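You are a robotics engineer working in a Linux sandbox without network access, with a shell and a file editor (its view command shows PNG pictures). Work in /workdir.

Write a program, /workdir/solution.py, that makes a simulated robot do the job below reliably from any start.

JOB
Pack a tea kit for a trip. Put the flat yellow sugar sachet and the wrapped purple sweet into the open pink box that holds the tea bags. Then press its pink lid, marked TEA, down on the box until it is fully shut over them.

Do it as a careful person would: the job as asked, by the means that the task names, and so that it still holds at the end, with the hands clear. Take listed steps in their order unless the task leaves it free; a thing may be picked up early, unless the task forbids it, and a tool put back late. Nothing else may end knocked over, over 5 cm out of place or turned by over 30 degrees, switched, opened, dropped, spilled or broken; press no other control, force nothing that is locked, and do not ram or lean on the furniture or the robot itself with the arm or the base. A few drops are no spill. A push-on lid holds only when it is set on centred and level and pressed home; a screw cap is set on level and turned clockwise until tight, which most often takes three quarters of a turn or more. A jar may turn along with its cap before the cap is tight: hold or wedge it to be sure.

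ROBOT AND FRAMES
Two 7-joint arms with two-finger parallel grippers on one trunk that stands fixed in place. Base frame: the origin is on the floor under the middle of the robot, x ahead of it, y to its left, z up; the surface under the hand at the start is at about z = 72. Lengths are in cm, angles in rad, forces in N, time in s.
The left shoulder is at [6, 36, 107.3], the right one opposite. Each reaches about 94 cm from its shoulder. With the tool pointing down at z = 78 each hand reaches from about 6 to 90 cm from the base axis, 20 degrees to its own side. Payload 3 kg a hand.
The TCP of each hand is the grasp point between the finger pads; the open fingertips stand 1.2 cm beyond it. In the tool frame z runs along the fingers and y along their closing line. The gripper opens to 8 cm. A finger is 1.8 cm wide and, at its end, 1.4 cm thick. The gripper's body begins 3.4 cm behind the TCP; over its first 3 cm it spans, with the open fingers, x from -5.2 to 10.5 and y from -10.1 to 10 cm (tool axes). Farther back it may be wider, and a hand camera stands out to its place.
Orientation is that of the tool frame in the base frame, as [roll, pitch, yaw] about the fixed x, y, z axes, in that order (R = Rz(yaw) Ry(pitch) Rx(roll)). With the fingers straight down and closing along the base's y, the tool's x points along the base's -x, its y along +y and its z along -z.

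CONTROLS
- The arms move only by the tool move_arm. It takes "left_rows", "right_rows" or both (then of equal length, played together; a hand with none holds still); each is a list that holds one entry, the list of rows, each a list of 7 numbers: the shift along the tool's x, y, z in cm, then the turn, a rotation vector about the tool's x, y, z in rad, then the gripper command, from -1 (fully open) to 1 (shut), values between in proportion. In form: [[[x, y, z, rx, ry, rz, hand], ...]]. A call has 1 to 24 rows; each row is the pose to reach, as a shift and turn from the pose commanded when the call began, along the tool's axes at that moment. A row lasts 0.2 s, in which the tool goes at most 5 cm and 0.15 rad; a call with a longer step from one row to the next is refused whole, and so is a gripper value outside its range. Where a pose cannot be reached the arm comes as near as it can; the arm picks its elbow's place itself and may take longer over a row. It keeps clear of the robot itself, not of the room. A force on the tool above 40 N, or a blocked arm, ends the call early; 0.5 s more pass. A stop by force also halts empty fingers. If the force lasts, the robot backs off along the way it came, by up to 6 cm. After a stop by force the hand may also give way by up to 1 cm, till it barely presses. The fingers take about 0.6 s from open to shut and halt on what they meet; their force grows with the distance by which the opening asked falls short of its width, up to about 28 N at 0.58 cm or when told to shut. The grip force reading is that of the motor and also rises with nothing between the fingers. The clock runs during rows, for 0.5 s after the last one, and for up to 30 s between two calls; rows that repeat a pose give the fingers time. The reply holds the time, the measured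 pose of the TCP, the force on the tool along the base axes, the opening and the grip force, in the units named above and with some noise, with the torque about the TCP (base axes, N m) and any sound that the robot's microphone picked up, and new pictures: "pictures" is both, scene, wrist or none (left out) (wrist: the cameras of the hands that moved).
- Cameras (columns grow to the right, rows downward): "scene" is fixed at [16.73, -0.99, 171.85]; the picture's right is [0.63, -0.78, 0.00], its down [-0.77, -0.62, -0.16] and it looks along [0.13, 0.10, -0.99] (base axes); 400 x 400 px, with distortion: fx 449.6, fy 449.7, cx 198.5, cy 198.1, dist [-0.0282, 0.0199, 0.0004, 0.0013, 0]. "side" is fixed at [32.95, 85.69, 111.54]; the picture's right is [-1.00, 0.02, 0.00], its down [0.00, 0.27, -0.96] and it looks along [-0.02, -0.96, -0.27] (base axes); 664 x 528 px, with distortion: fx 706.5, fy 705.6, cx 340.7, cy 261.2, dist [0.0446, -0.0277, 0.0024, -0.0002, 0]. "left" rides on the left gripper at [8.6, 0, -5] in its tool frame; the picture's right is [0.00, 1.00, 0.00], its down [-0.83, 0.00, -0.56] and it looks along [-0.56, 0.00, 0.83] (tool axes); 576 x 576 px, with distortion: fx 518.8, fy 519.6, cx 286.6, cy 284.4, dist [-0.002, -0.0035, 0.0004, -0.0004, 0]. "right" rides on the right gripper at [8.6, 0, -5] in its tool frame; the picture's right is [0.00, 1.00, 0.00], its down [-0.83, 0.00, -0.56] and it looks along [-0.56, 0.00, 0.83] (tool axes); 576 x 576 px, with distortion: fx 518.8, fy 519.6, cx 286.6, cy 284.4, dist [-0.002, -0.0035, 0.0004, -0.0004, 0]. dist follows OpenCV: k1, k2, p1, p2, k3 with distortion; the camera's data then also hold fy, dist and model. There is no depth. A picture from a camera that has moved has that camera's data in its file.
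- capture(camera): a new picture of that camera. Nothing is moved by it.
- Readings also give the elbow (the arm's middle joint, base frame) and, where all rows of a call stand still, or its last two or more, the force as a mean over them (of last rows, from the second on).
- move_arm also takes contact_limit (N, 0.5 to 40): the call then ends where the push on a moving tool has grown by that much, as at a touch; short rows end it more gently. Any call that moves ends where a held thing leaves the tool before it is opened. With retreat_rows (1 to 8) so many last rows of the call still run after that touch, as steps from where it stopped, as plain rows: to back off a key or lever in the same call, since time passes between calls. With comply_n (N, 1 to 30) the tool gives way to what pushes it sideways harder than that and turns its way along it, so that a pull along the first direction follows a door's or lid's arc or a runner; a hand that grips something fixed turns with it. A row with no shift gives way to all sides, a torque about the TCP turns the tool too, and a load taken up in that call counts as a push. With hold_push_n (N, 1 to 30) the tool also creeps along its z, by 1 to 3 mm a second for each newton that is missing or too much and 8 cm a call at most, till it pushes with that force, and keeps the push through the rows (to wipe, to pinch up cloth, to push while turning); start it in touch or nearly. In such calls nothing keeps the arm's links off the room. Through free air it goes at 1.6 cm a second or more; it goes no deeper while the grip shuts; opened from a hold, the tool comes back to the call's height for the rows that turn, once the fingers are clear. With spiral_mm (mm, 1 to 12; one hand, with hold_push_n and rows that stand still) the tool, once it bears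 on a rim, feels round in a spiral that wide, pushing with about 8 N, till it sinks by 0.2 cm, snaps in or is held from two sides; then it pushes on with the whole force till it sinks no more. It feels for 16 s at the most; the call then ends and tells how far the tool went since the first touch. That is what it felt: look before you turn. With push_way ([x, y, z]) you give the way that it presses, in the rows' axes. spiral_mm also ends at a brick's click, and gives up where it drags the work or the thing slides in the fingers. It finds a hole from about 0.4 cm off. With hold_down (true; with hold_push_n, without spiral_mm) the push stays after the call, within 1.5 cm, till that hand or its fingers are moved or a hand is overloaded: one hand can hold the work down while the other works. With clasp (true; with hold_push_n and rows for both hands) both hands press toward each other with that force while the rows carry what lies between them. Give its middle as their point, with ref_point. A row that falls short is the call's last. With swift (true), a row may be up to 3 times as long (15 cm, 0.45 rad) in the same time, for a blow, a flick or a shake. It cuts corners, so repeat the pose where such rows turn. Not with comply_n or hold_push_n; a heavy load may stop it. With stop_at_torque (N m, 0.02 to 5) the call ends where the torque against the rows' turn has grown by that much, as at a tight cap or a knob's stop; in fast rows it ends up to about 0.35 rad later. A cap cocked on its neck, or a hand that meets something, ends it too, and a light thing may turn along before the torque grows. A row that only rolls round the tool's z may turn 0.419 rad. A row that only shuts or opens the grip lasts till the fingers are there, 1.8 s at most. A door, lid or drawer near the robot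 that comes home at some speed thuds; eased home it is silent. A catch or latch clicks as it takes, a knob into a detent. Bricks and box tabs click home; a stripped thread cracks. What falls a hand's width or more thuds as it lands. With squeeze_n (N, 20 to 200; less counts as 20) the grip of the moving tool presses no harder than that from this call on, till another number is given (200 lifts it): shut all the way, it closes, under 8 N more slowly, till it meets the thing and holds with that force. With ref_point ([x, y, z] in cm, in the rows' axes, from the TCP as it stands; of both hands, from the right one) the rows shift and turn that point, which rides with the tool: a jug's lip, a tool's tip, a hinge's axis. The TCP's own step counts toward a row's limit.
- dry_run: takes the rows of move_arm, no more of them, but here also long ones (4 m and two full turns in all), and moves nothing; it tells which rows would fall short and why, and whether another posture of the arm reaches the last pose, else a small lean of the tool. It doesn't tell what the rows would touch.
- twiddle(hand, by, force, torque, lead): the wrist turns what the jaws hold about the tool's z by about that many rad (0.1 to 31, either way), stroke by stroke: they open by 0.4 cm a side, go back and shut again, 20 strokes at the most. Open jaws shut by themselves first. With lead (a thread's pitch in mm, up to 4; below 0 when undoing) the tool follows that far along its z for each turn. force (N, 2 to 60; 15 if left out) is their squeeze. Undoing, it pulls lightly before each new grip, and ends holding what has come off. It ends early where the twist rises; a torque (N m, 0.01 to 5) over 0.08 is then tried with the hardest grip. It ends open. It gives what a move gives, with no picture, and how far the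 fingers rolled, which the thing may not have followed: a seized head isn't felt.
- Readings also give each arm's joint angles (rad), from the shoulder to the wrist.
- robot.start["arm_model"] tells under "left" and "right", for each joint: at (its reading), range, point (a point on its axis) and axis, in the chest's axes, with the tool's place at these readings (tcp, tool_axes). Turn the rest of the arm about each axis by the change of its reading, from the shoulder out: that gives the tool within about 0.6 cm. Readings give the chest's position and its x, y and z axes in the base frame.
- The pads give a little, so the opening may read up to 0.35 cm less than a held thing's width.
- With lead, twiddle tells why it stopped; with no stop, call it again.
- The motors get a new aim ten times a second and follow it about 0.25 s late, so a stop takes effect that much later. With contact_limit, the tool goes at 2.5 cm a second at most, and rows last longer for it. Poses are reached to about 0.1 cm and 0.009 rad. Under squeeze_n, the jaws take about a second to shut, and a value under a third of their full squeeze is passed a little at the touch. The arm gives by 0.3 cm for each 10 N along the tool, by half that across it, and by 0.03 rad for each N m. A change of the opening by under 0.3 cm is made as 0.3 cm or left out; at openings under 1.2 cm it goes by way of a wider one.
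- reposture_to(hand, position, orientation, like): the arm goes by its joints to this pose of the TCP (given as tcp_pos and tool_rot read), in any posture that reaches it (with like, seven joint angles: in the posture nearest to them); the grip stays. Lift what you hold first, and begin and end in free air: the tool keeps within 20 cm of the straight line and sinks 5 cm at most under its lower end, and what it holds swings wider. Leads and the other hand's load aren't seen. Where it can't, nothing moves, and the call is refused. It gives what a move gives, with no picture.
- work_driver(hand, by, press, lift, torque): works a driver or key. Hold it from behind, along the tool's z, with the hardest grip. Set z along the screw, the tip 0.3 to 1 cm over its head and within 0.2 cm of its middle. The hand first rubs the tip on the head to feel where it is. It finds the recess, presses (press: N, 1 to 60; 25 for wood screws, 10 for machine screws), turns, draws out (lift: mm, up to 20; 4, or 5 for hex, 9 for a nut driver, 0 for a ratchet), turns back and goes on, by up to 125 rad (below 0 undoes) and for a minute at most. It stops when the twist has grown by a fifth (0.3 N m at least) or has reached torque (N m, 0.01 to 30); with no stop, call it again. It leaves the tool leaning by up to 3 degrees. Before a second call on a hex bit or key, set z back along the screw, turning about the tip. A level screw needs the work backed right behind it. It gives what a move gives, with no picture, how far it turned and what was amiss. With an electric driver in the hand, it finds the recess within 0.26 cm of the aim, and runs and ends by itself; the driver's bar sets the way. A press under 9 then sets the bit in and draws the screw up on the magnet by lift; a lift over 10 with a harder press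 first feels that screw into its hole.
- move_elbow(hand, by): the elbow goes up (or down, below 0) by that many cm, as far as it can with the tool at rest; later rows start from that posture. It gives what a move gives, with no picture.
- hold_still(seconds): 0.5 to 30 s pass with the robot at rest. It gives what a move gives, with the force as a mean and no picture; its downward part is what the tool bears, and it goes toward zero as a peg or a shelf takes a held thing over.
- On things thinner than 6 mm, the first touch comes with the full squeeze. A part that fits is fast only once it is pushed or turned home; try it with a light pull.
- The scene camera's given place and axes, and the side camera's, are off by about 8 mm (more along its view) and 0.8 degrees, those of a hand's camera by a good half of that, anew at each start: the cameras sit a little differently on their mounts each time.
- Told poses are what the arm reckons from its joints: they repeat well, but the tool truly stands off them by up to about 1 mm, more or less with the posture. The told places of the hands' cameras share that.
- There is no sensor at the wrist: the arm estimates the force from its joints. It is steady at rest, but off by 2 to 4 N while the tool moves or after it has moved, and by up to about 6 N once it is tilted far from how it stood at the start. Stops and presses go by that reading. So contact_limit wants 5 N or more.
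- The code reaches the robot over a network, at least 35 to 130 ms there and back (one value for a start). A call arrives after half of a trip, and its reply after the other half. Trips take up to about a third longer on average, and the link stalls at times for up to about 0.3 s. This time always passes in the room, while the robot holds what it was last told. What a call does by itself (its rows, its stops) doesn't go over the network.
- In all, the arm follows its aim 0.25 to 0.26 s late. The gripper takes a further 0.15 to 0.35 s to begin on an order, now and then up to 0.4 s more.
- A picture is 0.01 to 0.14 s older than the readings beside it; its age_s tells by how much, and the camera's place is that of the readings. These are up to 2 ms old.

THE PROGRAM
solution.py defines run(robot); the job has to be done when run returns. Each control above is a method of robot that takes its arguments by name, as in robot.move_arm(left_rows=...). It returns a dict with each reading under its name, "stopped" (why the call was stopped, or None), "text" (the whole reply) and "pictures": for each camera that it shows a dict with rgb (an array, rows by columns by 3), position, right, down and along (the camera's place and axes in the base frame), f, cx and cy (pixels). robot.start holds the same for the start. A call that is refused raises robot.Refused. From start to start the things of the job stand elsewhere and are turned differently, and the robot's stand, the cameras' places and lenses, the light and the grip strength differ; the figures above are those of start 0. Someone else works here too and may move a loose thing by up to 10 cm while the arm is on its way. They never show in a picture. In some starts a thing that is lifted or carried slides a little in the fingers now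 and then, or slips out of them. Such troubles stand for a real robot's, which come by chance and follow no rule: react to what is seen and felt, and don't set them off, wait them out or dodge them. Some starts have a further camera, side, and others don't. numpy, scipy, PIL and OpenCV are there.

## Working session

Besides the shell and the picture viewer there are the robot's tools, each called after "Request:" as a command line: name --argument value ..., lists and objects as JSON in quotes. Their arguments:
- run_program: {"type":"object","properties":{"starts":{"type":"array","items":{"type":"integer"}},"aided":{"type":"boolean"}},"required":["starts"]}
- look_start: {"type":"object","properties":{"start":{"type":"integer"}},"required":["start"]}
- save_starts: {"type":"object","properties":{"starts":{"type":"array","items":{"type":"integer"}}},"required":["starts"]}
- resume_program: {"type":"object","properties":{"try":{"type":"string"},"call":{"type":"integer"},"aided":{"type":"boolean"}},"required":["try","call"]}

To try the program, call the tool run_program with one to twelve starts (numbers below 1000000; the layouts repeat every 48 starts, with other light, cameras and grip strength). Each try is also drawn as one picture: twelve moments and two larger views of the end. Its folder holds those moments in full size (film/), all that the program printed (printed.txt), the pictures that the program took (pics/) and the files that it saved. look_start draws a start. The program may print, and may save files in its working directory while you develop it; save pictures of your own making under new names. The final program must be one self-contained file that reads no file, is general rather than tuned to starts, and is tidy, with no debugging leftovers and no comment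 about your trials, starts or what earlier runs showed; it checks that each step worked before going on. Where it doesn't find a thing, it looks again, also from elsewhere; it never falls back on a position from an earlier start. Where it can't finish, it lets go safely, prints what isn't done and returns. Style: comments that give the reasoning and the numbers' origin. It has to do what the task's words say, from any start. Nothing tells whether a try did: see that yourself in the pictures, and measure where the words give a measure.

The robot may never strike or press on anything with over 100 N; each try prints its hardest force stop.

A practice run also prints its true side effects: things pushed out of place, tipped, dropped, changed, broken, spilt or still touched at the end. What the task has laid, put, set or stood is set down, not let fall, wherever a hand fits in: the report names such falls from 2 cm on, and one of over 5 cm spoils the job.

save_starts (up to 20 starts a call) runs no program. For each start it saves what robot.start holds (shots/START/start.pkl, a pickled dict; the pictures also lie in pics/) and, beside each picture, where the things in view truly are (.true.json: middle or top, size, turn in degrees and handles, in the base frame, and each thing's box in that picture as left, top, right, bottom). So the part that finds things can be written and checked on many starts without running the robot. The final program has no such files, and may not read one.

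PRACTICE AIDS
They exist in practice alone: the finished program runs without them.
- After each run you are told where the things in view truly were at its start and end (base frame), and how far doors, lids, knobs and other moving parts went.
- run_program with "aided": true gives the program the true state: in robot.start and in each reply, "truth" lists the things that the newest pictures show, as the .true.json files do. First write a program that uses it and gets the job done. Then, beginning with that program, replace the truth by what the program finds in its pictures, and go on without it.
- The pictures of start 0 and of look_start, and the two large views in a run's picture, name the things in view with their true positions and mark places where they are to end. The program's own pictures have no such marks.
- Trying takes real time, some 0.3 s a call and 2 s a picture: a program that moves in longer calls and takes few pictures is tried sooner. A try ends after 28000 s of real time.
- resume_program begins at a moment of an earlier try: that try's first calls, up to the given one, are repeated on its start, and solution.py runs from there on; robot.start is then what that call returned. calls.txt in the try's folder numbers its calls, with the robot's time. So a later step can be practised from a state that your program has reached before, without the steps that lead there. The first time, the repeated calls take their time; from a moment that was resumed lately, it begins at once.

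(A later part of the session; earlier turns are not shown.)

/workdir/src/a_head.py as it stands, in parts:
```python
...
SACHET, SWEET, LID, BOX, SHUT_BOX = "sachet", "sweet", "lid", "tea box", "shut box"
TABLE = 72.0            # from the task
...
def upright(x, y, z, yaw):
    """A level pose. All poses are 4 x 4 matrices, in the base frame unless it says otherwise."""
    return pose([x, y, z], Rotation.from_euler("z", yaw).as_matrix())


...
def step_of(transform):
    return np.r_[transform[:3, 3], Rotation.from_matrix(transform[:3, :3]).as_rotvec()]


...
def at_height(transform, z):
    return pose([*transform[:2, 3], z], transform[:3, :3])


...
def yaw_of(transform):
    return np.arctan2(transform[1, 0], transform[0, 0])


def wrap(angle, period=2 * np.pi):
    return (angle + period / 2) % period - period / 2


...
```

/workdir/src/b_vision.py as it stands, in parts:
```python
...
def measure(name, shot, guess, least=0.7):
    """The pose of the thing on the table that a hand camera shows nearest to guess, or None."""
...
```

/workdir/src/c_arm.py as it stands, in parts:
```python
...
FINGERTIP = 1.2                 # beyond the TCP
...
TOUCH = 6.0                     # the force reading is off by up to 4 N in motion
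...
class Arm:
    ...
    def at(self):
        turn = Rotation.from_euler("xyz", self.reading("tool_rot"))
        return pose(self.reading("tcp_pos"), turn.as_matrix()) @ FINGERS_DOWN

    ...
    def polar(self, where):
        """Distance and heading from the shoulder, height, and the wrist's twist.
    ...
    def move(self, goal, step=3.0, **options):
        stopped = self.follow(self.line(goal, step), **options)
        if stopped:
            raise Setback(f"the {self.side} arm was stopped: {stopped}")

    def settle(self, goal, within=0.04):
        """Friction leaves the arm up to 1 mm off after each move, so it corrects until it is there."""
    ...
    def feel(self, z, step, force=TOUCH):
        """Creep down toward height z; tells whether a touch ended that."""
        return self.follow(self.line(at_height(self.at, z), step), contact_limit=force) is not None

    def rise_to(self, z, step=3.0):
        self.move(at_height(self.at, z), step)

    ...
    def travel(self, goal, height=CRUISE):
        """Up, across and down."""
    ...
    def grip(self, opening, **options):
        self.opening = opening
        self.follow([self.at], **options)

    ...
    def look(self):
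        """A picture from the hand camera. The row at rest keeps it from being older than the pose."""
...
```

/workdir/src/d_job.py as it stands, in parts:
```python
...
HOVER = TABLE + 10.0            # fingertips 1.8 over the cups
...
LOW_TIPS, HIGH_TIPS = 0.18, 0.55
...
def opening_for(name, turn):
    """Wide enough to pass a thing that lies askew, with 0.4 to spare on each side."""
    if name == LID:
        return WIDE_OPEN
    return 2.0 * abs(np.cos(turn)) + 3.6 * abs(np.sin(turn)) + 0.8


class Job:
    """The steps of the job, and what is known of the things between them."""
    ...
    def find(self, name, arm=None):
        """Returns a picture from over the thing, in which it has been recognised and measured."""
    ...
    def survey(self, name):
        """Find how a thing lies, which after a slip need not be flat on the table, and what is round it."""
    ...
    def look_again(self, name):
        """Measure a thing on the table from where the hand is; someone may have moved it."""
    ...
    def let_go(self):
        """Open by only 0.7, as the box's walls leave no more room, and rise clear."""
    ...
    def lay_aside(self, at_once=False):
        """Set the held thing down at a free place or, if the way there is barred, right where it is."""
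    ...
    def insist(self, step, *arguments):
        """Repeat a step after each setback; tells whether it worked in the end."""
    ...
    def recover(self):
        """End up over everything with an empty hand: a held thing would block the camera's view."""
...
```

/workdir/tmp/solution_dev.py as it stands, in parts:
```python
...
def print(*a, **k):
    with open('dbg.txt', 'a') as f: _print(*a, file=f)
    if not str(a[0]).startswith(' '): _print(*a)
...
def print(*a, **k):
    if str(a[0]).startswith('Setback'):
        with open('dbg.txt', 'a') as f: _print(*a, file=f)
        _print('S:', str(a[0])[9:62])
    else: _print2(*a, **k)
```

```bash
cd /workdir; cat src/b_vision.py
```

```text
# -------------------------------------------------------------------- vision

def sample(image, pixels, outside=0.0):
    return ndimage.map_coordinates(np.asarray(image, np.float32), [pixels[..., 1], pixels[..., 0]],
                                   order=1, cval=outside)


class Shot:
    """One picture, its camera, and the colour masks drawn from it."""

    def __init__(self, picture, camera=None, casts=None):
        self.rgb = np.asarray(picture["rgb"], np.float32)
        axes = np.column_stack([picture["right"], picture["down"], picture["along"]])
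        told = pose(picture["position"], Rotation.from_matrix(axes).as_matrix())
        self.camera = told if camera is None else camera
        self.focal = np.array([picture["f"], picture.get("fy", picture["f"])], float)
        self.centre = np.array([picture["cx"], picture["cy"]], float)
        self.dist = np.array(picture.get("dist", np.zeros(5)), float)
        self.casts = [] if casts is None else casts             # what this camera's pictures said of its cast
        self.fingers = np.zeros(self.rgb.shape[:2], bool)       # covered by the fingers
        self.hidden = np.zeros(self.rgb.shape[:2], bool)        # covered by something in the hand

    def project(self, points):
        local = (points - self.camera[:3, 3]) @ self.camera[:3, :3]
        depth = np.maximum(local[..., 2], 0.1)
        x, y = (np.clip(local[..., i] / depth, -1.5, 1.5) for i in (0, 1))
        k1, k2, p1, p2, k3 = self.dist
        r2 = x * x + y * y
        scale = 1 + r2 * (k1 + r2 * (k2 + r2 * k3))
        return np.stack([x * scale + 2 * p1 * x * y + p2 * (r2 + 2 * x * x),
                         y * scale + 2 * p2 * x * y + p1 * (r2 + 2 * y * y)], -1) * self.focal + self.centre

    def on_level(self, pixels, z):
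        """Where the rays through these pixels meet the level plane at height z."""
        plain = (np.asarray(pixels, float).reshape(-1, 1, 2) - self.centre) / self.focal
        plain = cv2.undistortPoints(plain, np.eye(3), self.dist)[:, 0]
        rays = np.c_[plain, np.ones(len(plain))] @ self.camera[:3, :3].T
        return self.camera[:3, 3] + rays * ((z - self.camera[2, 3]) / np.minimum(rays[:, 2:], -0.05))

    def pixels_per_cm(self, point):
        return self.focal[0] / np.linalg.norm(point - self.camera[:3, 3])

    def holds(self, pixels, border=0):
        size = np.array(self.rgb.shape[1::-1])
        return ((pixels >= border) & (pixels <= size - 1 - border)).all(-1)

    def region(self, points):
        """The part of the picture that the convex hull of these points covers."""
        mask = np.zeros(self.rgb.shape[:2], np.uint8)
        cv2.fillConvexPoly(mask, cv2.convexHull(self.project(points).round().astype(np.int32)), 1)
        return mask > 0

    @cached_property
    def tones(self):
        """ln(red/green), ln(blue/green), and brightness as a multiple of the table's.

        Ratios do not depend on exposure or shade. The table is the darker part
        of what is not pink, so that part gives its brightness and the camera's
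        colour cast. Sheen tints it too, so the cast is the median over all of the
        camera's pictures, and only 70 % of it is taken out.
        """
        smooth = cv2.GaussianBlur(self.rgb, (0, 0), 0.8) + 4
        value = smooth.max(2)
        red, blue = np.log(smooth[..., 0] / smooth[..., 1]), np.log(smooth[..., 2] / smooth[..., 1])
        dark = np.percentile(value, 20)
        table = value < 1.25 * dark
        self.casts.append([np.median(red[table]) - 0.03, np.median(blue[table]) + 0.06])
        cast = np.clip(0.7 * np.median(self.casts, 0), -0.06, 0.06)
        red, blue = red - cast[0], blue - cast[1]
        return red, blue, value / np.percentile(value[table | (red + blue < 0.11)], 25)

    @cached_property
    def rosy(self):
        """Pink in hue, however dark: shaded walls, but also their mirror image in the table."""
        red, blue, _ = self.tones
        return (red > 0.06) & (red + blue > 0.11) & (blue > -0.05) & (blue < red + 0.04)

    @cached_property
    def masks(self):
        """Typical (red, blue) tones: pink (0.17, 0.06), purple (0.11, 0.31), yellow
        (0, -1.3); the table (0.04, -0.06), cups (-0.07, 0), the sponge's foam (0.1, -0.6).
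        """
        red, blue, light = self.tones
        pink = self.rosy & (light > 1.6)
        purple = (red > 0.0) & (blue > 0.17) & (blue > red + 0.07) & (light > 1.4)
        yellow = (abs(red) < 0.16) & (blue < -0.8) & (light > 1.1)
        return {BOX: pink, LID: pink, SHUT_BOX: pink, SWEET: purple, SACHET: yellow}

    @cached_property
    def labels(self):
        """Bright patches that are bluer than what lies all round them: paper and print on a pink lid."""
        red, blue, light = self.tones
        bluish = cv2.GaussianBlur((blue - red).astype(np.float32), (0, 0), 1.2)
        patches = (cv2.morphologyEx(bluish, cv2.MORPH_TOPHAT, np.ones((45, 45))) > 0.07) & (light > 1.6)
        return ndimage.binary_closing(patches, np.ones((7, 7)))       # in bright light only the print shows

    @cached_property
    def pink_solids(self):
        """Pink things as filled areas: labels and the box's inside count too."""
        closed = cv2.morphologyEx((self.masks[BOX] & ~self.hidden).astype(np.uint8), cv2.MORPH_CLOSE, np.ones((5, 5)))
        return ndimage.binary_fill_holes(closed)

    @cached_property
    def bare(self):
        """Bare table: dark, not pink, and part of a wide area without a sharp edge.

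        A cup's shaded wall can be nearly as dark, but its outline fences it off.
        """
        light = self.tones[2]
        level = cv2.GaussianBlur(np.log(light).astype(np.float32), (0, 0), 1.2)
        sharp = cv2.morphologyEx(level, cv2.MORPH_GRADIENT, np.ones((3, 3))) > 0.12      # twice the grain
        parts, _ = ndimage.label(~(sharp | self.fingers | (light > 2.0) | (self.rosy & (light > 1.2))))
        wide = np.bincount(parts.ravel()) > 0.06 * parts.size                     # more than a cup's inside
        return ndimage.binary_dilation(wide[parts] & (parts > 0), iterations=2)

    def silhouette(self, name, where, spacing):
        """Points of a shape (its own frame) on its outline in the picture, and outward normals."""
        shape = SHAPES[name]
        pixels = self.project(apply(where, shape))
        first = cv2.convexHull(pixels.astype(np.float32), returnPoints=False)[:, 0]
        second = np.roll(first, -1)
        sides = pixels[second] - pixels[first]
        lengths = np.linalg.norm(sides, axis=1) + 1e-9
        ends = np.cumsum(lengths)
        along = np.arange(spacing / 2, ends[-1], spacing)
        side = np.searchsorted(ends, along)
        left = ((ends[side] - along) / lengths[side])[:, None]
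        normals = np.c_[sides[side, 1], -sides[side, 0]] / lengths[side, None]
        return shape[first[side]] * left + shape[second[side]] * (1 - left), normals

    def edges(self, name, where, reach):
        """Look up to reach pixels across a pink shape's outline for its true edge.

        That is the steepest drop in brightness from something rosy to something
        not pink. Drops are compared as ratios, so the shaded foot of a wall wins
        over a crease higher up. Returns outline points, their normals, the edge
        pixels, and how many points were in view.
        """
        points, normals = self.silhouette(name, where, 5.0)
        pixels = self.project(apply(where, points))
        seen = self.holds(pixels, 8) & (sample(self.hidden, pixels) == 0)
        points, normals, pixels = points[seen], normals[seen], pixels[seen]
        across = np.arange(-reach - 1.5, reach + 1.6, 0.5)

        def profile(image, shift):
            return sample(image, pixels[:, None] + normals[:, None] * (across + shift)[:, None], np.nan)

        bright = cv2.GaussianBlur(self.rgb[..., 0], (0, 0), 0.7) + 4
        before, after = profile(bright, -1), profile(bright, 1)
        drop = np.nan_to_num(before - after)
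        valid = ((np.fmax(profile(self.rosy, -2), profile(self.rosy, -6)) > 0.5) & (drop > 6)
                 & (profile(self.tones[2], -3) > 1.0) & (profile(self.masks[name], 5) < 0.5))
        merit = np.where(valid, drop / np.nan_to_num(before + after, nan=1.0), 0)[:, 3:-3]
        window = merit.argmax(1)[:, None] + np.arange(7)
        weight = np.take_along_axis(drop, window, 1)
        weight = np.maximum(weight - weight.max(1, keepdims=True) / 2, 1e-9)
        found = pixels + normals * ((weight * across[window]).sum(1) / weight.sum(1))[:, None]
        good = merit.any(1)
        return points[good], normals[good], found[good], len(points)


def fit_edges(name, shots, placing, spread, reaches):
    """Adjust some numbers until a shape's outline lies on the edges in the shots.

    placing(numbers, shot) gives the shape's pose; the numbers start at zero and
    are expected within spread of it. Returns them and, for each shot, the share
    of the outline in view that has an edge within 1.5 pixels.
    """
    spread = np.asarray(spread, float)
    numbers = np.zeros(len(spread))

    def gaps(trial):
        return [((shot.project(apply(placing(trial, shot), points)) - found) * normals).sum(1)
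                for shot, (points, normals, found, _) in zip(shots, edges)]

    for reach in reaches:
        edges = [shot.edges(name, placing(numbers, shot), reach) for shot in shots]
        for _ in range(4):
            gap = np.concatenate(gaps(numbers))
            slope = np.column_stack([(np.concatenate(gaps(numbers + nudge)) - gap) / 1e-4
                                     for nudge in 1e-4 * np.eye(len(numbers))])
            # Cauchy weights: edges of other things nearby must not pull.
            weight = 1 / (1 + (gap / max(0.7, reach / 4)) ** 2)
            numbers = numbers - np.linalg.solve(slope.T @ (slope * weight[:, None]) + np.diag(spread ** -2),
                                                slope.T @ (gap * weight) + numbers / spread ** 2)
    return numbers, [(abs(gap) < 1.5).sum() / max(edge[3], 30) for gap, edge in zip(gaps(numbers), edges)]


# How far a pose may give in a fit: x, y, z, then turns about them. A thing on
# the table is level, but the arm's told pose is off by up to 1 mm.
STANDING = (2, 2, 0.02, 0.001, 0.001, 0.5)
ROUGHLY_STANDING = (2, 2, 0.15, 0.002, 0.002, 0.5)
IN_HAND = (1, 0.1, 0.2, 0.01, 0.1, 0.02)


def fit(name, shot, guess, spread=STANDING, reaches=(24, 12, 6, 3, 2)):
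    numbers, (support,) = fit_edges(name, [shot], lambda step, _: guess @ offset(step), spread, reaches)
    return guess @ offset(numbers), support


def best_match(name, shot, seed):
    """The place and turn near seed at which a pink shape best bounds a pink area."""
    solid = shot.pink_solids.astype(np.float32)
    scale = shot.pixels_per_cm(seed)
    grid = np.arange(-3, 3.1, 0.3)
    shifts = np.array([[x, y, 0] for x in grid for y in grid])
    best = (-np.inf, None)
    for yaw in np.radians(np.arange(0, 180, 7.5)):
        where = upright(seed[0], seed[1], TABLE, yaw)
        points, normals = shot.silhouette(name, where, 0.8 * scale)
        pixels = shot.project(apply(where, points) + shifts[:, None])
        across = normals * max(0.3 * scale, 1.5)
        score = (sample(solid, pixels - across, 0.5) - sample(solid, pixels + across, 0.5)).mean(1)
        if score.max() > best[0]:
            best = (score.max(), upright(*(where[:3, 3] + shifts[score.argmax()]), yaw))
    return best


def spot_pink(name, shot):
    """Poses that the open box or the loose lid may have, the likeliest first."""
    depth = cv2.distanceTransform(np.pad(shot.pink_solids, 1).astype(np.uint8), cv2.DIST_L2, 5)[1:-1, 1:-1]
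    found = []
    for _ in range(6):
        row, column = np.unravel_index(depth.argmax(), depth.shape)
        seed = shot.on_level([column, row], TABLE + (0.5 if name == LID else RIM / 2))[0]
        scale = shot.pixels_per_cm(seed)
        if depth[row, column] < 1.2 * scale:
            break
        score, where = best_match(name, shot, seed)
        cv2.circle(depth, (int(column), int(row)), int(4 * scale), 0, -1)
        depth[shot.region(apply(where, SHAPES[name]))] = 0
        # A lid is pink but for its label (7 % of it); the box shows its tea bags.
        top = shot.region(apply(where, LID_TOP if name == LID else BOX_RIM))
        hollow = (top & ~shot.masks[name]).sum() / max(top.sum(), 1)
        if score > 0.3 and (hollow > 0.22) == (name == BOX):
            rival = best_match(SHUT_BOX, shot, seed)[0] if name == LID else 0.0
            found.append((score - max(rival - score, 0.0) * 3, where))
    return [where for _, where in sorted(found, key=lambda entry: -entry[0])]


# Length, width, area and height of the patch that marks a thing: all of the
# sachet and the sweet, and the label in the lid's middle.
MARKS = {SACHET: (10.0, 1.8, 17.0, 0.35), SWEET: (3.6, 2.0, 6.0, 0.6), LID: (3.6, 1.6, 5.5, LID_HEIGHT)}


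def spot_marks(name, shot, base=TABLE):
    """Poses at height base that a thing may have by its mark, the best match in size first."""
    length, width, area, height = MARKS[name]
    mask = shot.labels if name == LID else shot.masks[name]
    mask = cv2.morphologyEx(mask.astype(np.uint8), cv2.MORPH_CLOSE, np.ones((3, 3)))
    found = []
    for contour in cv2.findContours(mask, cv2.RETR_LIST, cv2.CHAIN_APPROX_NONE)[0]:
        if len(contour) < 12:
            continue
        outline = shot.on_level(contour[:, 0], base + height)[:, :2].astype(np.float32)
        moments = cv2.moments(outline)
        if not 0.2 * area < moments["m00"] < 2.0 * area or not fits_in(name, shot, contour[:, 0].astype(float)):
            continue
        yaw = 0.5 * np.arctan2(2 * moments["mu11"], moments["mu20"] - moments["mu02"])
        axes = np.array([[np.cos(yaw), np.sin(yaw)], [-np.sin(yaw), np.cos(yaw)]])
        low, high = (outline @ axes.T).min(0), (outline @ axes.T).max(0)
        misfit = abs(np.log((high - low) / [length, width])).sum()
        if misfit < 1.2:
            found.append((misfit, upright(*((low + high) / 2 @ axes), base, yaw)))
    return [where for _, where in sorted(found, key=lambda entry: entry[0])]


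def fits_in(name, shot, contour):
    """A label has bright pink all round it. Its print is purple, but unlike the sweet it lies on white."""
    middle, light = contour.mean(0), shot.tones[2]
    if name == LID:
        return (sample(shot.masks[LID] & ~shot.labels, middle + (contour - middle) * 2.0) > 0.5).mean() > 0.85
    return np.median(sample(light, middle + (contour - middle) * 1.3)) < 1.2 * np.median(sample(light, contour)) + 0.8


def spot(name, shot):
    return spot_pink(name, shot) if name in (BOX, LID) else spot_marks(name, shot)


def nearest(found, guess):
    """The pose nearest to guess, turned end for end if that suits it better; None if there is none."""
    if not found:
        return None
    best = min(found, key=lambda where: apart(where, guess))
    return upright(*best[:3, 3], yaw_of(guess) + wrap(yaw_of(best) - yaw_of(guess), np.pi))


def measure(name, shot, guess, least=0.7):
    """The pose of the thing on the table that a hand camera shows nearest to guess, or None."""
    found = spot(name, shot)
    if name in (BOX, LID):
        # The shut sugar box has the same lid, but 4 cm higher up it looks too big to fit.
        fits = [fit(name, shot, where, ROUGHLY_STANDING) for where in found + [at_height(guess, TABLE)]]
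        found = [at_height(where, TABLE) for where, support in fits
                 if support > least and abs(where[2, 3] - TABLE) < 1.5]
    return nearest(found, guess)


def locate(name, shots, guess):
    """The pose near guess, at whatever height, on which views from several sides agree best; or None."""
    best = (1.5, None)          # two views must agree to within 0.4
    for z in TABLE + np.arange(0.0, 7.0, 0.2):
        found = [nearest(spot_marks(name, shot, z), guess) for shot in shots]
        found = [where for where in found if where is not None and apart(where, guess) < 7.0]
        for where in found:
            votes = np.array([max(1 - apart(where, other) / 0.8, 0) for other in found])
            if votes.sum() > best[0]:
                steps = [step_of(np.linalg.inv(where) @ nearest([other], where)) for other in found]
                best = (votes.sum(), where @ offset(np.average(steps, 0, votes)))
    where = best[1]
    if name == LID and where is not None and where[2, 3] > ON_BOX:        # there its outline stands clear
        step, _ = fit_edges(LID, shots, lambda step, _: where @ offset(step), [0.3] * 3 + [0.1] * 3, (14, 8, 4, 2))
        print("   on box", where[:3, 3].round(2), step.round(3), np.round(_, 2))  #DBG
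        return where @ upright(*step[:3], step[5])
    return where


def held_by_mark(name, shot, hand, before, lifted):
    """The pose of the sachet or the sweet in the frame of the hand that holds it; None if it is gone.

    Only the end toward the camera is in clear view. It is 1.9 to 2.0 wide, and
    seems 1.45 wide if the hand has risen by 2 without it.
    """
    length, _, _, height = MARKS[name]
    depth = -before[2, 3]
    parts, _ = ndimage.label(ndimage.binary_closing(shot.masks[name], iterations=2))
    gap = shot.region(apply(hand, ring(2.0, 1.0, 0.0, height - depth, 0) + [0.5, 0, 0]))
    counts = np.bincount(parts[gap], minlength=2)[1:]
    if counts.max() < 0.25 * gap.sum():
        return None
    rows, columns = np.nonzero(parts == counts.argmax() + 1)
    points = apply(np.linalg.inv(hand), shot.on_level(np.c_[columns, rows], hand[2, 3] - depth + height))
    end = np.percentile(points[:, 0], 99.9)
    across = np.percentile(points[points[:, 0] > end - 0.8, 1], [0.1, 99.9])
    print("   held", name, round(end, 2), across.round(2), round(1.9 / max(across[1] - across[0], 0.1), 3), round(counts.max() / gap.sum(), 2))  #DBG
    if not 1.6 < across[1] - across[0] < 2.6:
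        return None
    tip = np.array([end, across.mean(), height - depth])
    if name == SWEET and lifted:
        # Sliding down looks just like sliding toward the camera, but only the former has weight behind it.
        camera = apply(np.linalg.inv(hand), shot.camera[:3, 3])
        tip = camera + (tip - camera) * (before[0, 3] + length / 2 - camera[0]) / (end - camera[0])
        print("   tip", tip.round(2))  #DBG
    return upright(0, 0, tip[2] - height, np.arctan2(tip[1], tip[0])) @ upright(tip[0] - length / 2, 0, 0, 0)


def lies_inside(name, shots, box):
    """Whether a thing shows within the box's opening and lies nowhere on its rim.

    A wall may hide it from all sides but one, and from one side it may seem to cover the rim.
    """
    within, over = [], []
    for shot in shots:
        where = fit(BOX, shot, box)[0]
        opening = shot.region(apply(where, ring(8.6, 6.0, 0.9, RIM)))
        rim = shot.region(apply(where, BOX_RIM)) & ~shot.region(apply(where, ring(8.8, 6.2, 1.0, RIM)))
        mask = shot.masks[name]
        if name == SWEET and rim.any():         # the box's light tints it pink, so it is judged against the rim
            red, blue, _ = shot.tones
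            mask = ndimage.binary_opening((blue - red > np.median((blue - red)[rim]) + 0.12)
                                          & (blue > np.median(blue[rim]) + 0.08))
        pixel_area = shot.pixels_per_cm(where[:3, 3] + [0, 0, RIM]) ** -2
        within.append((mask & opening).sum() * pixel_area)
        over.append((mask & rim).sum() * pixel_area)
    print("   inside", name, np.round(within, 2), np.round(over, 3))  #DBG
    return max(within) > (4.0 if name == SACHET else 0.7) and sum(area > 0.05 for area in over) < 2


class Surroundings:
    """How far each spot round a thing lies from whatever could be in the hand's way.

    A point in space is free if some view shows bare table through it. Views
    from four sides thus carve out the neighbours' true outlines, and get rid of
    the glare on the table, which moves with the camera.
    """

    CELL, REACH = 0.2, 40.0

    def __init__(self, name, where, box, shots, older_shots):
        """Older shots only serve for tall things, which the job does not move."""
        ticks = np.arange(-self.REACH, self.REACH, self.CELL)
        self.spots = np.dstack(np.meshgrid(ticks, ticks)) + where[:2, 3]
        bare, low = [], []
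        for shot in shots + older_shots:
            itself = ndimage.binary_dilation(shot.region(apply(where, SHAPES[name])), iterations=8)
            small = shot.pink_solids | shot.masks[SACHET] | shot.masks[SWEET]
            bare.append(itself | (shot.bare & ~small))
            low.append(bare[-1] | ndimage.binary_dilation(small | shot.rosy, iterations=3) & ~shot.fingers)
        # The thing itself may hide part of the box, so that is added from its known place.
        beside_box = (abs((self.spots - box[:2, 3]) @ box[:2, :2]) > [4.4, 3.1]).any(-1)
        # Everything bars the fingers, but the hand's body passes over the boxes.
        self.to_any = self.distances(self.free(shots, bare, 0.6) & self.free(shots, bare, RIM - 0.2) & beside_box)
        self.to_tall = self.distances(self.free(shots + older_shots, low, SHUT_HEIGHT + 0.3))

    def free(self, shots, masks, height):
        points = np.dstack([self.spots, np.full(self.spots.shape[:2], TABLE + height)])
        return np.any([sample(mask, shot.project(points)) > 0.5 for shot, mask in zip(shots, masks)], 0)

    def distances(self, free):
        """Negative inside things. Specks thinner than a cup's handle are noise."""
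        taken = ndimage.binary_opening(~free, np.ones((3, 3)))
        cells = ndimage.distance_transform_edt(~taken) - ndimage.distance_transform_edt(taken)
        return cells.astype(np.float32) * self.CELL

    def gap(self, distances, where, x_from, x_to, y_from, y_to):
        """The least distance within a rectangle in the frame of a pose."""
        part = np.mgrid[x_from:x_to:30j, y_from:y_to:30j, 0:0:1j].reshape(3, -1).T
        return sample(distances, (apply(where, part)[:, :2] - self.spots[0, 0]) / self.CELL).min()

    def room_for(self, name, where):
        length, width = SHAPES[name][:, :2].max(0)
        return self.gap(self.to_any, where, -length, length, -width, width)

    def body_gap(self, distances, hand):
        return min(self.gap(distances, hand, -2.6, 2.6, -10.1, 10.1),
                   self.gap(distances, hand, -5.2, 10.5, -1.7, 1.7))        # the camera on its stalk

    def overhangs(self, hand, harmless):
        """Whether the hand's body would be over anything but the things at these poses."""
        others = np.all([np.linalg.norm(self.spots - where[:2, 3], axis=-1) > 8.0 for where in harmless], 0)
        return self.body_gap(np.where(others, self.to_any, 1.0), hand) < 0.4

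    def clearance(self, hand, opening):
        """The least gap to a neighbour, for a hand lowered to the table at this pose."""
        inner, outer = opening / 2, opening / 2 + 2.6       # a finger thickens to 2.6 at its root
        return min(self.gap(self.to_any, hand, -1.0, 1.0, inner, outer),
                   self.gap(self.to_any, hand, -1.0, 1.0, -outer, -inner), self.body_gap(self.to_tall, hand))
```

```bash
cd /workdir; cat tools/build.sh; ls tools; cat tools/dev*.py | head -120
```

```text
#!/bin/bash
# usage: build.sh [final | extra.py ...]
cd /workdir
if [ "$1" = final ]; then cat src/[a-z]_*.py | grep -v '#DBG$' | python3 -c "import sys;print(sys.stdin.read().rstrip())" > solution.py
else cat src/[a-z]_*.py "$@" tools/devtail.py > solution.py; fi
python3 -m py_compile solution.py && wc -l solution.py
base.py
build.sh
calls.py
col.py
devtail.py
e1.py
e2.py
e3.py
e4.py
e5.py
ed.py
endst.py
feas.py
hold.py
lastpics.py
lib.py
mk_sur.py
mont.py
moved.py
pinch.py
pinch2.py
pinch3.py
post.py
shape.py
shape2.py
shape3.py
show.py
summ.py
summ2.py
t_cast.py
t_dims.py
t_drift.py
t_f.py
t_fit.py
t_grain.py
t_hand.py
t_high.py
t_hl.py
t_hl2.py
t_hl3.py
t_hs.py
t_in.py
t_lab.py
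t_lab2.py
t_lid.py
t_rel.py
t_slide.py
t_spot.py
t_sur.py
t_sur2.py
t_sw.py
widths.py
x1.py
x2.py
x3.py
x4.py
x5.py
x6.py
x7.py
x8.py
x9.py
xhead.py
xp.py


# ---- development logging (never part of the final file)
import pickle as _pk, time as _tm, traceback as _tb
class _Log:
    def __init__(s, robot):
        s._r = robot; s.start = robot.start; s.Refused = robot.Refused; s.log = [('start', {}, robot.start)]
    def __getattr__(s, n):
        f = getattr(s._r, n)
        def call(**k):
            r = f(**k)
            st = [x.name for x in _tb.extract_stack()[:-1] if 'solution' in x.filename or x.filename.startswith('<')]
            s.log.append(('/'.join(st[2:]), {a: b for a, b in k.items()}, r))
            return r
        return call
np.set_printoptions(suppress=True, linewidth=200, legacy="1.25")
_run = run
def run(robot):
    g = _Log(robot)
    try:
        _run(g)
    finally:
        _pk.dump(g.log, open('log.pkl', 'wb'))
_print = print
def print(*a, **k):
    with open('dbg.txt', 'a') as f: _print(*a, file=f)
    if not str(a[0]).startswith(' '): _print(*a)
_print2 = print
def print(*a, **k):
    if str(a[0]).startswith('Setback'):
        with open('dbg.txt', 'a') as f: _print(*a, file=f)
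        _print('S:', str(a[0])[9:62])
    else: _print2(*a, **k)
```

```bash
cd /workdir; cat tools/x9.py; echo ----; cat tools/xp.py; echo ---; ls runs | tail -15; ls runs/043_*; python3 - <<'E'
import pickle,glob
f=glob.glob('/workdir/runs/043_*/log.pkl')+glob.glob('/workdir/runs/043_*/*/log.pkl')
print(f)
L=pickle.load(open(f[0],'rb'))
print(L[0][2]['truth'])
E
```

```text
class Stop(Exception): pass
def run(robot):
    job=Job(robot)
    def pinch(arm):
        mid=arm.at
        for s in (0,-3,3):
            if s:
                arm.rise_to(mid[2,3]+1.5); arm.move(mid@upright(s,0,1.5,0)); arm.move(mid@upright(s,0,0,0),0.3)
            out=[]
            for w in (1.78,1.42):
                t=arm.reply['time']; arm.opening=w; st=arm.follow([arm.at],squeeze_n=200)
                out.append('%.2f>%.2f/%.1fs'%(w,arm.width,arm.reply['time']-t)+('!' if st else ''))
                if w<1.7:
                    f=[]
                    for _ in range(3):
                        arm.reply=robot.hold_still(seconds=0.5); f.append(float(arm.reading('gripper_force')))
                    out.append('F%.1f,%.1f,%.1f w%.2f'%(*f,arm.width))
            print(' X',s,' '.join(out))
            arm.grip(2.8)
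        raise Stop
    Arm.pinch=pinch
    try:
        job.insist(job.find,BOX); job.contents=set(); job.insist(job.pick,SACHET)
    except Stop: pass
----
NAME,COUNT,RADII,SEED=LID,5,(2.0,8.0),0
---
041_start210
041_start211
041_start213
042_start32
042_start33
042_start34
042_start35
042_start36
042_start37
042_start38
042_start39
042_start40
042_start41
043_start35
043_start38
runs/043_start35:
calls.txt
dbg.txt
film
film.png
log.pkl
pics
printed.txt
solution.py

runs/043_start38:
calls.txt
dbg.txt
film
film.png
log.pkl
pics
printed.txt
solution.py
['/workdir/runs/043_start38/log.pkl', '/workdir/runs/043_start35/log.pkl']
[{'name': 'yellow sugar sachet', 'centre': [40.0, -15.0, 72.3], 'corners': [[44.1, -13.2, 72.3], [43.1, -11.8, 72.3], [36.0, -16.8, 72.3], [36.9, -18.2, 72.3]], 'top_z': 72.7}, {'name': 'pink tea box', 'top': [27.2, 14.9, 72.3], 'size': [8.2, 5.6], 'yaw': -137.0}, {'name': 'wrapped sweet', 'centre': [29.9, -27.1, 72.5], 'size': [3.6, 2.0, 1.1], 'yaw': -24.0, 'tilt': 0, 'foot_top_z': [72.0, 73.1]}, {'name': 'pink tea box', 'centre': [27.2, 14.9, 74.3], 'size': [9.2, 6.6, 4.6], 'yaw': -137.0, 'tilt': 0, 'foot_top_z': [72.0, 76.6]}, {'name': 'lid', 'centre': [70.0, -36.0, 93.0], 'size': [3.2, 3.2, 1.3], 'yaw': -90.0, 'tilt': 0, 'foot_top_z': [92.3, 93.6]}, {'name': 'gold-banded cup', 'centre': [54.2, 22.9, 75.5], 'size': [9.5, 6.6, 7.0], 'yaw': 165.0, 'tilt': 0, 'foot_top_z': [72.0, 79.0], 'handles': [[50.3, 23.9, 76.3]]}, {'name': 'pink sugar box lid', 'centre': [61.5, -10.0, 76.5], 'size': [10.0, 7.4, 1.1], 'yaw': 28.0, 'tilt': 0, 'foot_top_z': [75.9, 77.0]}, {'name': 'gold-banded cup', 'centre': [56.6, 12.6, 75.5], 'size': [9.5, 6.6, 7.0], 'yaw': 175.0, 'tilt': 0, 'foot_top_z': [72.0, 79.0], 'handles': [[52.6, 13.0, 76.3]]}, {'name': 'pink sugar box',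 'centre': [61.5, -10.0, 74.3], 'size': [9.2, 6.6, 4.6], 'yaw': 28.0, 'tilt': 0, 'foot_top_z': [72.0, 76.6]}, {'name': 'water bottle', 'centre': [70.0, -36.0, 82.6], 'size': [6.4, 6.4, 21.3], 'yaw': -90.0, 'tilt': 0, 'foot_top_z': [72.0, 93.3]}, {'name': 'small paper scrap', 'centre': [70.4, 37.7, 72.1], 'corners': [[70.9, 36.6, 72.1], [70.9, 38.8, 72.0], [69.9, 38.8, 72.1], [69.9, 36.6, 72.1]], 'top_z': 72.2, 'own_corners': [[69.9, 38.8, 72.1], [69.9, 36.6, 72.1], [70.9, 36.6, 72.1], [70.9, 38.8, 72.0]], 'lies_open': 1.0}, {'name': 'pink tea box lid', 'centre': [39.0, 24.0, 72.5], 'size': [10.0, 7.4, 1.1], 'yaw': -90.0, 'tilt': 0, 'foot_top_z': [72.0, 73.1]}, {'name': 'kettle base contact', 'centre': [81.5, -13.0, 74.6], 'moves': 'slides', 'axis': [0.0, 0.0, -1.0], 'now': -0.0, 'shut_open': [0.0, 0.4]}, {'name': 'sponge', 'centre': [57.0, -33.0, 73.6], 'corners': [[61.3, -36.2, 72.3], [58.3, -27.8, 72.3], [52.7, -29.8, 73.7], [55.7, -38.2, 74.9]], 'top_z': 75.2}, {'name': 'black kettle base', 'centre': [81.5, -13.0, 73.2], 'size': [17.5, 17.5, 2.4], 'yaw': -90.0, 'tilt': 0, 'foot_top_z': [72.0, 74.4]}, {'name': 'black napkin holder', 'centre': [72.5, 6.5, 75.7], 'size': [9.6, 7.7, 7.4], 'yaw': -140.0, 'tilt': 0, 'foot_top_z': [72.0, 79.4]}]
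```

```bash
cd /workdir; cat > tools/x10.py <<'E'

def run(robot):
    job=Job(robot)
    job.insist(job.find,BOX); job.contents=set()
    job.insist(job.pick,SWEET); job.lay_aside()
    job.survey(SWEET); arm=job.arm; home=job.places[SWEET].copy()
    def truth():
        for t in arm.reply.get('truth',[]):
            if t['name']=='wrapped sweet': return upright(*t['centre'],np.radians(t['yaw'])),t['tilt']
        return None,None
    rng=np.random.default_rng(int(home[0,3]*1000))
    cases=[(t,h) for t in TURNS for h in (LOW_TIPS,HIGH_TIPS)]
    for k in rng.permutation(len(cases)):
        turn,tips=cases[k]; turn=turn*rng.choice([-1,1])
        try:
            arm.opening=opening_for(SWEET,turn)
            where=job.places[SWEET]
            grasp=upright(0,0,0,turn)
            if abs(arm.polar(where@grasp)[3])>np.pi/2: grasp=grasp@upright(0,0,0,np.pi)
            arm.travel(at_height(where@grasp,HOVER),HOVER)
            where=measure(SWEET,job.look(),where,0.5)
            if where is None: job.find(SWEET,arm); continue
            job.places[SWEET]=where
            arm.travel(at_height(where@grasp,HOVER),HOVER)
            arm.move(at_height(job.look_again(SWEET)@grasp,TABLE+6.3),1.0)
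            hand=job.look_again(SWEET)@grasp
            t0,tl0=truth()
            arm.move(at_height(hand,TABLE+3.0),0.8); arm.settle(at_height(hand,TABLE+3.0),0.1)
            arm.feel(TABLE+FINGERTIP+tips,0.2)
            job.holding,job.held=SWEET,upright(0,0,TABLE-arm.at[2,3],0)
            arm.grip(0.0,squeeze_n=20); w1=arm.width
            arm.look(); t1,tl1=truth(); h1=arm.at
            arm.rise_to(arm.at[2,3]+2.0,0.5); arm.look(); t2,tl2=truth(); w2=arm.width
            f=lambda t,h:'-' if t is None else '%.1f,%.1f,%.1f,%.2f'%(*step_of(np.linalg.inv(h)@t)[:3],wrap(yaw_of(t)-yaw_of(h),np.pi))
            print(' X %.2f %.2f | %s | w%.2f %s t%s | w%.2f %s t%s'%(turn,tips,f(t0,hand),w1,f(t1,h1),tl1,w2,f(t2,arm.at),tl2))
            if t2 is not None and w2>0.7:
                g=arm.at.copy(); g[:2,3]=home[:2,3]; arm.move(g)
                arm.move(at_height(arm.at,h1[2,3]+0.05),0.3,contact_limit=TOUCH)
                job.let_go()
            else:
                job.let_go(); job.find(SWEET,arm)
            arm.rise_to(HOVER)
            arm.look(); t,_=truth()
            if t is not None: job.places[SWEET]=at_height(t,TABLE)
        except job.setbacks as e:
            print(' X fail',turn,tips,str(e)[:50]); job.recover(); job.find(SWEET,arm)
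E
echo "TURNS=(0.5,0.65,0.8,0.95,1.1,1.25,1.4,1.57)" > tools/xp.py
tools/build.sh tools/xp.py tools/x10.py
```

```text
1340 solution.py
```

Request:
run_program --starts '[0,1,2,3,4,5]' --aided true

```text
start 0: the program ran to its end; ended at 447 s after 342 calls; force stops 0; side effects: none; picture: runs/044_start0/film.png
truly, at the start (base frame, cm): yellow sugar sachet middle [40.0, -10.0, 72.3]; pink tea box top [26.7, 1.6, 72.3], turned -101.0 degrees; wrapped sweet middle [53.4, -12.4, 72.5], turned -89.0 degrees; pink tea box middle [26.7, 1.6, 74.3], turned -101.0 degrees; gold-banded cup middle [54.2, 27.8, 75.5], turned 165.0 degrees; gold-banded cup middle [56.6, 17.6, 75.5], turned 175.0 degrees; pink tea box lid middle [39.0, 29.0, 72.5], turned -90.0 degrees; pink sugar box lid middle [61.5, -5.0, 76.5], turned 28.0 degrees; sponge middle [57.0, -28.0, 73.6]; water bottle middle [70.0, -31.0, 82.6], turned -90.0 degrees; pink sugar box middle [61.5, -5.0, 74.3], turned 28.0 degrees; black napkin holder middle [72.5, 11.5, 75.7], turned -140.0 degrees; small paper scrap middle [70.4, 42.7, 72.1], its own corners [[69.9, 43.8, 72.1], [69.9, 41.6, 72.1], [70.9, 41.6, 72.1], [70.9, 43.8, 72.0]], 100% lying open; teaspoon middle [59.0, -41.0, 72.7], turned -1.0 degrees; tea bag middle [26.7, 1.6, 74.4]; kettle base contact middle [81.5, -8.0, 74.6], slid to -0.0 (shut 0.0, open 0.4)
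truly, at the end (base frame, cm): yellow sugar sachet middle [40.0, -10.0, 72.3]; pink tea box top [26.7, 1.6, 72.3], turned -101.0 degrees; wrapped sweet middle [72.5, -21.3, 72.5], turned 37.0 degrees; pink tea box middle [26.7, 1.6, 74.3], turned -101.0 degrees; pink sugar box lid middle [61.5, -5.0, 76.5], turned 28.0 degrees; pink sugar box middle [61.5, -5.0, 74.3], turned 28.0 degrees; water bottle middle [70.0, -31.0, 82.6], turned -90.0 degrees; black kettle base middle [81.5, -8.0, 73.2], turned -90.0 degrees; sponge middle [57.0, -28.0, 73.6]; black napkin holder middle [72.5, 11.5, 75.7], turned -140.0 degrees; black kettle base cord middle [82.4, -29.6, 72.9]; gold-banded cup middle [56.6, 17.6, 75.5], turned 175.0 degrees; black kettle base plug middle [87.3, -38.0, 80.5], turned -90.0 degrees; teaspoon middle [59.0, -41.0, 72.7], turned -1.0 degrees; teaspoon middle [60.0, -46.0, 72.7], turned 3.0 degrees; socket switch middle [88.1, -45.8, 80.5], turned to 0.0 degrees (shut 0.0, open 14.0)
truly, parts that move: kettle base contact slides from 0 (shut) to 4 (open) mm: -0 at the start, -0 to -0 on the way, -0 at the end; socket switch turns from 0 (shut) to 14 (open) degrees: 0 at the start, 0 to 0 on the way, 0 at the end

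start 1: the program ran to its end; ended at 478 s after 349 calls; force stops 0; side effects: none; picture: runs/044_start1/film.png
truly, at the start (base frame, cm): yellow sugar sachet middle [35.0, -10.0, 72.3]; pink tea box top [33.6, 14.6, 72.3], turned -49.0 degrees; wrapped sweet middle [26.5, -18.7, 72.5], turned 171.0 degrees; pink tea box middle [33.6, 14.6, 74.3], turned -49.0 degrees; pink sugar box lid middle [56.5, -5.0, 76.5], turned 28.0 degrees; gold-banded cup middle [49.2, 27.8, 75.5], turned 165.0 degrees; pink sugar box middle [56.5, -5.0, 74.3], turned 28.0 degrees; lid middle [65.0, -31.0, 93.0], turned -90.0 degrees; gold-banded cup middle [51.6, 17.6, 75.5], turned 175.0 degrees; pink tea box lid middle [34.0, 29.0, 72.5], turned -90.0 degrees; sponge middle [52.0, -28.0, 73.6]; tea bag middle [33.6, 14.6, 74.4]; water bottle middle [65.0, -31.0, 82.6], turned -90.0 degrees; tea bag middle [33.6, 14.6, 73.6]; small paper scrap middle [65.4, 42.7, 72.1], its own corners [[64.9, 43.8, 72.1], [64.9, 41.6, 72.1], [65.9, 41.6, 72.1], [65.9, 43.8, 72.0]], 100% lying open; tea bag middle [33.6, 14.6, 72.8]
truly, at the end (base frame, cm): yellow sugar sachet middle [35.0, -10.0, 72.3]; wrapped sweet middle [26.4, -18.0, 72.5], turned 167.0 degrees; pink tea box middle [33.6, 14.6, 74.3], turned -49.0 degrees; sponge middle [52.0, -28.0, 73.6]; pink sugar box lid middle [56.5, -5.0, 76.5], turned 28.0 degrees; pink sugar box middle [56.5, -5.0, 74.3], turned 28.0 degrees; tea bag middle [33.6, 14.6, 74.4]; teaspoon middle [55.0, -46.0, 72.7], turned 3.0 degrees; teaspoon middle [54.0, -41.0, 72.7], turned -1.0 degrees; lid middle [65.0, -31.0, 93.0], turned -90.0 degrees; water bottle middle [65.0, -31.0, 82.6], turned -90.0 degrees; gold-banded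 cup middle [51.6, 17.6, 75.5], turned 175.0 degrees
truly, parts that move: kettle base contact slides from 0 (shut) to 4 (open) mm: -0 at the start, -0 to -0 on the way, -0 at the end

start 2: the program ran to its end; ended at 478 s after 350 calls; force stops 0; side effects: none; picture: runs/044_start2/film.png
truly, at the start (base frame, cm): yellow sugar sachet middle [40.0, -10.0, 72.3]; pink tea box top [41.4, 9.0, 72.3], turned -66.0 degrees; wrapped sweet middle [35.4, -21.9, 72.5], turned -34.0 degrees; pink tea box middle [41.4, 9.0, 74.3], turned -66.0 degrees; lid middle [70.0, -31.0, 93.0], turned -90.0 degrees; water bottle middle [70.0, -31.0, 82.6], turned -90.0 degrees; sponge middle [57.0, -28.0, 73.6]; pink sugar box lid middle [61.5, -5.0, 76.5], turned 28.0 degrees; gold-banded cup middle [54.2, 27.8, 75.5], turned 165.0 degrees; teaspoon middle [59.0, -41.0, 72.7], turned -1.0 degrees; pink sugar box middle [61.5, -5.0, 74.3], turned 28.0 degrees; gold-banded cup middle [56.6, 17.6, 75.5], turned 175.0 degrees; black kettle base cord middle [82.4, -29.6, 72.9]; teaspoon middle [60.0, -46.0, 72.7], turned 3.0 degrees; pink tea box lid middle [39.0, 29.0, 72.5], turned -90.0 degrees; kettle base contact middle [81.5, -8.0, 74.6], slid to -0.0 (shut 0.0, open 0.4)
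truly, at the end (base frame, cm): yellow sugar sachet middle [40.0, -10.0, 72.3]; pink tea box top [41.4, 9.0, 72.3], turned -66.0 degrees; wrapped sweet middle [35.5, -21.9, 72.5], turned -118.0 degrees; pink tea box middle [41.4, 9.0, 74.3], turned -66.0 degrees; sponge middle [57.0, -28.0, 73.6]; pink sugar box lid middle [61.5, -5.0, 76.5], turned 28.0 degrees; pink sugar box middle [61.5, -5.0, 74.3], turned 28.0 degrees; tea bag middle [41.4, 9.0, 74.4]; tea bag middle [41.4, 9.0, 73.6]; tea bag middle [41.4, 9.0, 72.8]; teaspoon middle [59.0, -41.0, 72.7], turned -1.0 degrees; water bottle middle [70.0, -31.0, 82.6], turned -90.0 degrees; teaspoon middle [60.0, -46.0, 72.7], turned 3.0 degrees
truly, parts that move: kettle base contact slides from 0 (shut) to 4 (open) mm: -0 at the start, -0 to -0 on the way, -0 at the end; socket switch turns from 0 (shut) to 14 (open) degrees: 0 at the start, 0 to 0 on the way, 0 at the end

start 3: the program crashed; ended at 369 s after 248 calls; force stops 0; side effects: sweet is still touched; picture: runs/044_start3/film.png
truly, at the start (base frame, cm): yellow sugar sachet middle [45.0, -15.0, 72.3]; pink tea box top [42.0, 12.4, 72.3], turned 91.0 degrees; wrapped sweet middle [30.5, 1.4, 72.5], turned -33.0 degrees; pink tea box middle [42.0, 12.4, 74.3], turned 91.0 degrees; tea bag middle [42.0, 12.4, 74.4]; gold-banded cup middle [59.2, 22.9, 75.5], turned 165.0 degrees; tea bag middle [42.0, 12.4, 73.6]; tea bag middle [42.0, 12.4, 72.8]; pink sugar box lid middle [66.5, -10.0, 76.5], turned 28.0 degrees; pink tea box lid middle [44.0, 24.0, 72.5], turned -90.0 degrees; small paper scrap middle [75.4, 37.7, 72.1], its own corners [[74.9, 38.8, 72.1], [74.9, 36.6, 72.1], [75.9, 36.6, 72.1], [75.9, 38.8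, 72.0]], 100% lying open; pink sugar box middle [66.5, -10.0, 74.3], turned 28.0 degrees; gold-banded cup middle [61.6, 12.6, 75.5], turned 175.0 degrees
truly, at the end (base frame, cm): yellow sugar sachet middle [45.0, -15.0, 72.3]; pink tea box top [42.0, 12.4, 72.3], turned 91.0 degrees; wrapped sweet middle [40.1, 57.8, 100.9], turned 30.0 degrees; pink tea box middle [42.0, 12.4, 74.3], turned 91.0 degrees; pink sugar box lid middle [66.5, -10.0, 76.5], turned 28.0 degrees; water bottle middle [75.0, -36.0, 82.6], turned -90.0 degrees; pink sugar box middle [66.5, -10.0, 74.3], turned 28.0 degrees; sponge middle [62.0, -33.0, 73.6]; kettle base contact middle [86.5, -13.0, 74.6], slid to -0.0 (shut 0.0, open 0.4); black kettle base middle [86.5, -13.0, 73.2], turned -90.0 degrees; black kettle base cord middle [87.4, -34.6, 72.9]; black napkin holder middle [77.5, 6.5, 75.7], turned -140.0 degrees; gold-banded cup middle [61.6, 12.6, 75.5], turned 175.0 degrees
truly, parts that move: kettle base contact slides from 0 (shut) to 4 (open) mm: -0 at the start, -0 to -0 on the way, -0 at the end
Traceback (most recent call last):
  File "solution.py", line 1283, in run
    if where is None: job.find(SWEET,arm); continue
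                      ~~~~~~~~^^^^^^^^^^^
  File "solution.py", line 884, in find
    raise NotFound(f"the {name} is nowhere to be seen")
<run_path>.NotFound: the sweet is nowhere to be seen

During handling of the above exception, another exception occurred:

Traceback (most recent call last):
  File "solution.py", line 1328, in run
    _run(g)
    ~~~~^^^
  File "solution.py", line 1307, in run
    print(' X fail',turn,tips,str(e)[:50]); job.recover(); job.find(SWEET,arm)
                                                           ~~~~~~~~^^^^^^^^^^^
  File "solution.py", line 884, in find
    raise NotFound(f"the {name} is nowhere to be seen")
<run_path>.NotFound: the sweet is nowhere to be seen

start 4: the program ran to its end; ended at 520 s after 350 calls; force stops 0; side effects: none; picture: runs/044_start4/film.png
truly, at the start (base frame, cm): yellow sugar sachet middle [45.0, -15.0, 72.3]; pink tea box top [49.5, 3.5, 72.3], turned 8.0 degrees; wrapped sweet middle [34.0, 0.6, 72.5], turned -119.0 degrees; pink tea box middle [49.5, 3.5, 74.3], turned 8.0 degrees; pink sugar box lid middle [66.5, -10.0, 76.5], turned 28.0 degrees; sponge middle [62.0, -33.0, 73.6]; gold-banded cup middle [59.2, 22.8, 75.5], turned 165.0 degrees; pink sugar box middle [66.5, -10.0, 74.3], turned 28.0 degrees; water bottle middle [75.0, -36.0, 82.6], turned -90.0 degrees; gold-banded cup middle [61.6, 12.6, 75.5], turned 175.0 degrees; pink tea box lid middle [44.0, 24.0, 72.5], turned -90.0 degrees; tea bag middle [49.5, 3.5, 74.4]; tea bag middle [49.5, 3.5, 73.6]; tea bag middle [49.5, 3.5, 72.8]; kettle base contact middle [86.5, -13.0, 74.6], slid to -0.0 (shut 0.0, open 0.4); small paper scrap middle [75.4, 37.7, 72.1], its own corners [[74.9, 38.8, 72.1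], [74.9, 36.6, 72.1], [75.9, 36.6, 72.1], [75.9, 38.8, 72.0]], 100% lying open
truly, at the end (base frame, cm): yellow sugar sachet middle [45.0, -15.0, 72.3]; wrapped sweet middle [33.9, 0.4, 72.5], turned -137.0 degrees; pink tea box middle [49.5, 3.5, 74.3], turned 8.0 degrees; tea bag middle [49.5, 3.5, 74.4]; pink tea box lid middle [44.0, 24.0, 72.5], turned -90.0 degrees; gold-banded cup middle [61.6, 12.6, 75.5], turned 175.0 degrees; pink sugar box lid middle [66.5, -10.0, 76.5], turned 28.0 degrees; gold-banded cup middle [59.2, 22.8, 75.5], turned 165.0 degrees; pink sugar box middle [66.5, -10.0, 74.3], turned 28.0 degrees; teaspoon middle [65.0, -51.0, 72.7], turned 3.0 degrees; teaspoon middle [64.0, -46.0, 72.7], turned -1.0 degrees; sponge middle [62.0, -33.0, 73.6]; black napkin holder middle [77.5, 6.5, 75.7], turned -140.0 degrees
truly, parts that move: kettle base contact slides from 0 (shut) to 4 (open) mm: -0 at the start, -0 to -0 on the way, -0 at the end

start 5: the program ran to its end; ended at 482 s after 341 calls; force stops 0; side effects: none; picture: runs/044_start5/film.png
truly, at the start (base frame, cm): yellow sugar sachet middle [45.0, -15.0, 72.3]; pink tea box top [40.7, 4.2, 72.3], turned -12.0 degrees; wrapped sweet middle [31.0, 7.2, 72.5], turned -134.0 degrees; pink tea box middle [40.7, 4.2, 74.3], turned -12.0 degrees; pink sugar box lid middle [66.5, -10.0, 76.5], turned 28.0 degrees; pink sugar box middle [66.5, -10.0, 74.3], turned 28.0 degrees; pink tea box lid middle [44.0, 24.0, 72.5], turned -90.0 degrees; gold-banded cup middle [59.2, 22.9, 75.5], turned 165.0 degrees; water bottle middle [75.0, -36.0, 82.6], turned -90.0 degrees; sponge middle [62.0, -33.0, 73.6]; gold-banded cup middle [61.6, 12.6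, 75.5], turned 175.0 degrees; kettle base contact middle [86.5, -13.0, 74.6], slid to -0.0 (shut 0.0, open 0.4); tea bag middle [40.7, 4.2, 74.4]; black napkin holder middle [77.5, 6.5, 75.7], turned -140.0 degrees; tea bag middle [40.7, 4.2, 73.6]; black kettle base middle [86.5, -13.0, 73.2], turned -90.0 degrees
truly, at the end (base frame, cm): yellow sugar sachet middle [45.0, -15.0, 72.3]; pink tea box top [40.8, 4.2, 72.3], turned -13.0 degrees; wrapped sweet middle [30.8, 6.7, 72.5], turned -161.0 degrees; pink tea box middle [40.8, 4.2, 74.3], turned -13.0 degrees; tea bag middle [40.8, 4.2, 74.4]; tea bag middle [40.8, 4.2, 73.6]; tea bag middle [40.8, 4.2, 72.8]; pink tea box lid middle [44.0, 24.0, 72.5], turned -90.0 degrees; gold-banded cup middle [61.6, 12.6, 75.5], turned 175.0 degrees; gold-banded cup middle [59.2, 22.9, 75.5], turned 165.0 degrees; pink sugar box lid middle [66.5, -10.0, 76.5], turned 28.0 degrees; pink sugar box middle [66.5, -10.0, 74.3], turned 28.0 degrees; teaspoon middle [65.0, -51.0, 72.7], turned 3.0 degrees; teaspoon middle [64.0, -46.0, 72.7], turned -1.0 degrees; lid middle [75.0, -36.0, 93.0], turned -90.0 degrees; sponge middle [62.0, -33.0, 73.6]
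truly, parts that move: kettle base contact slides from 0 (shut) to 4 (open) mm: -0 at the start, -0 to -0 on the way, -0 at the end
```

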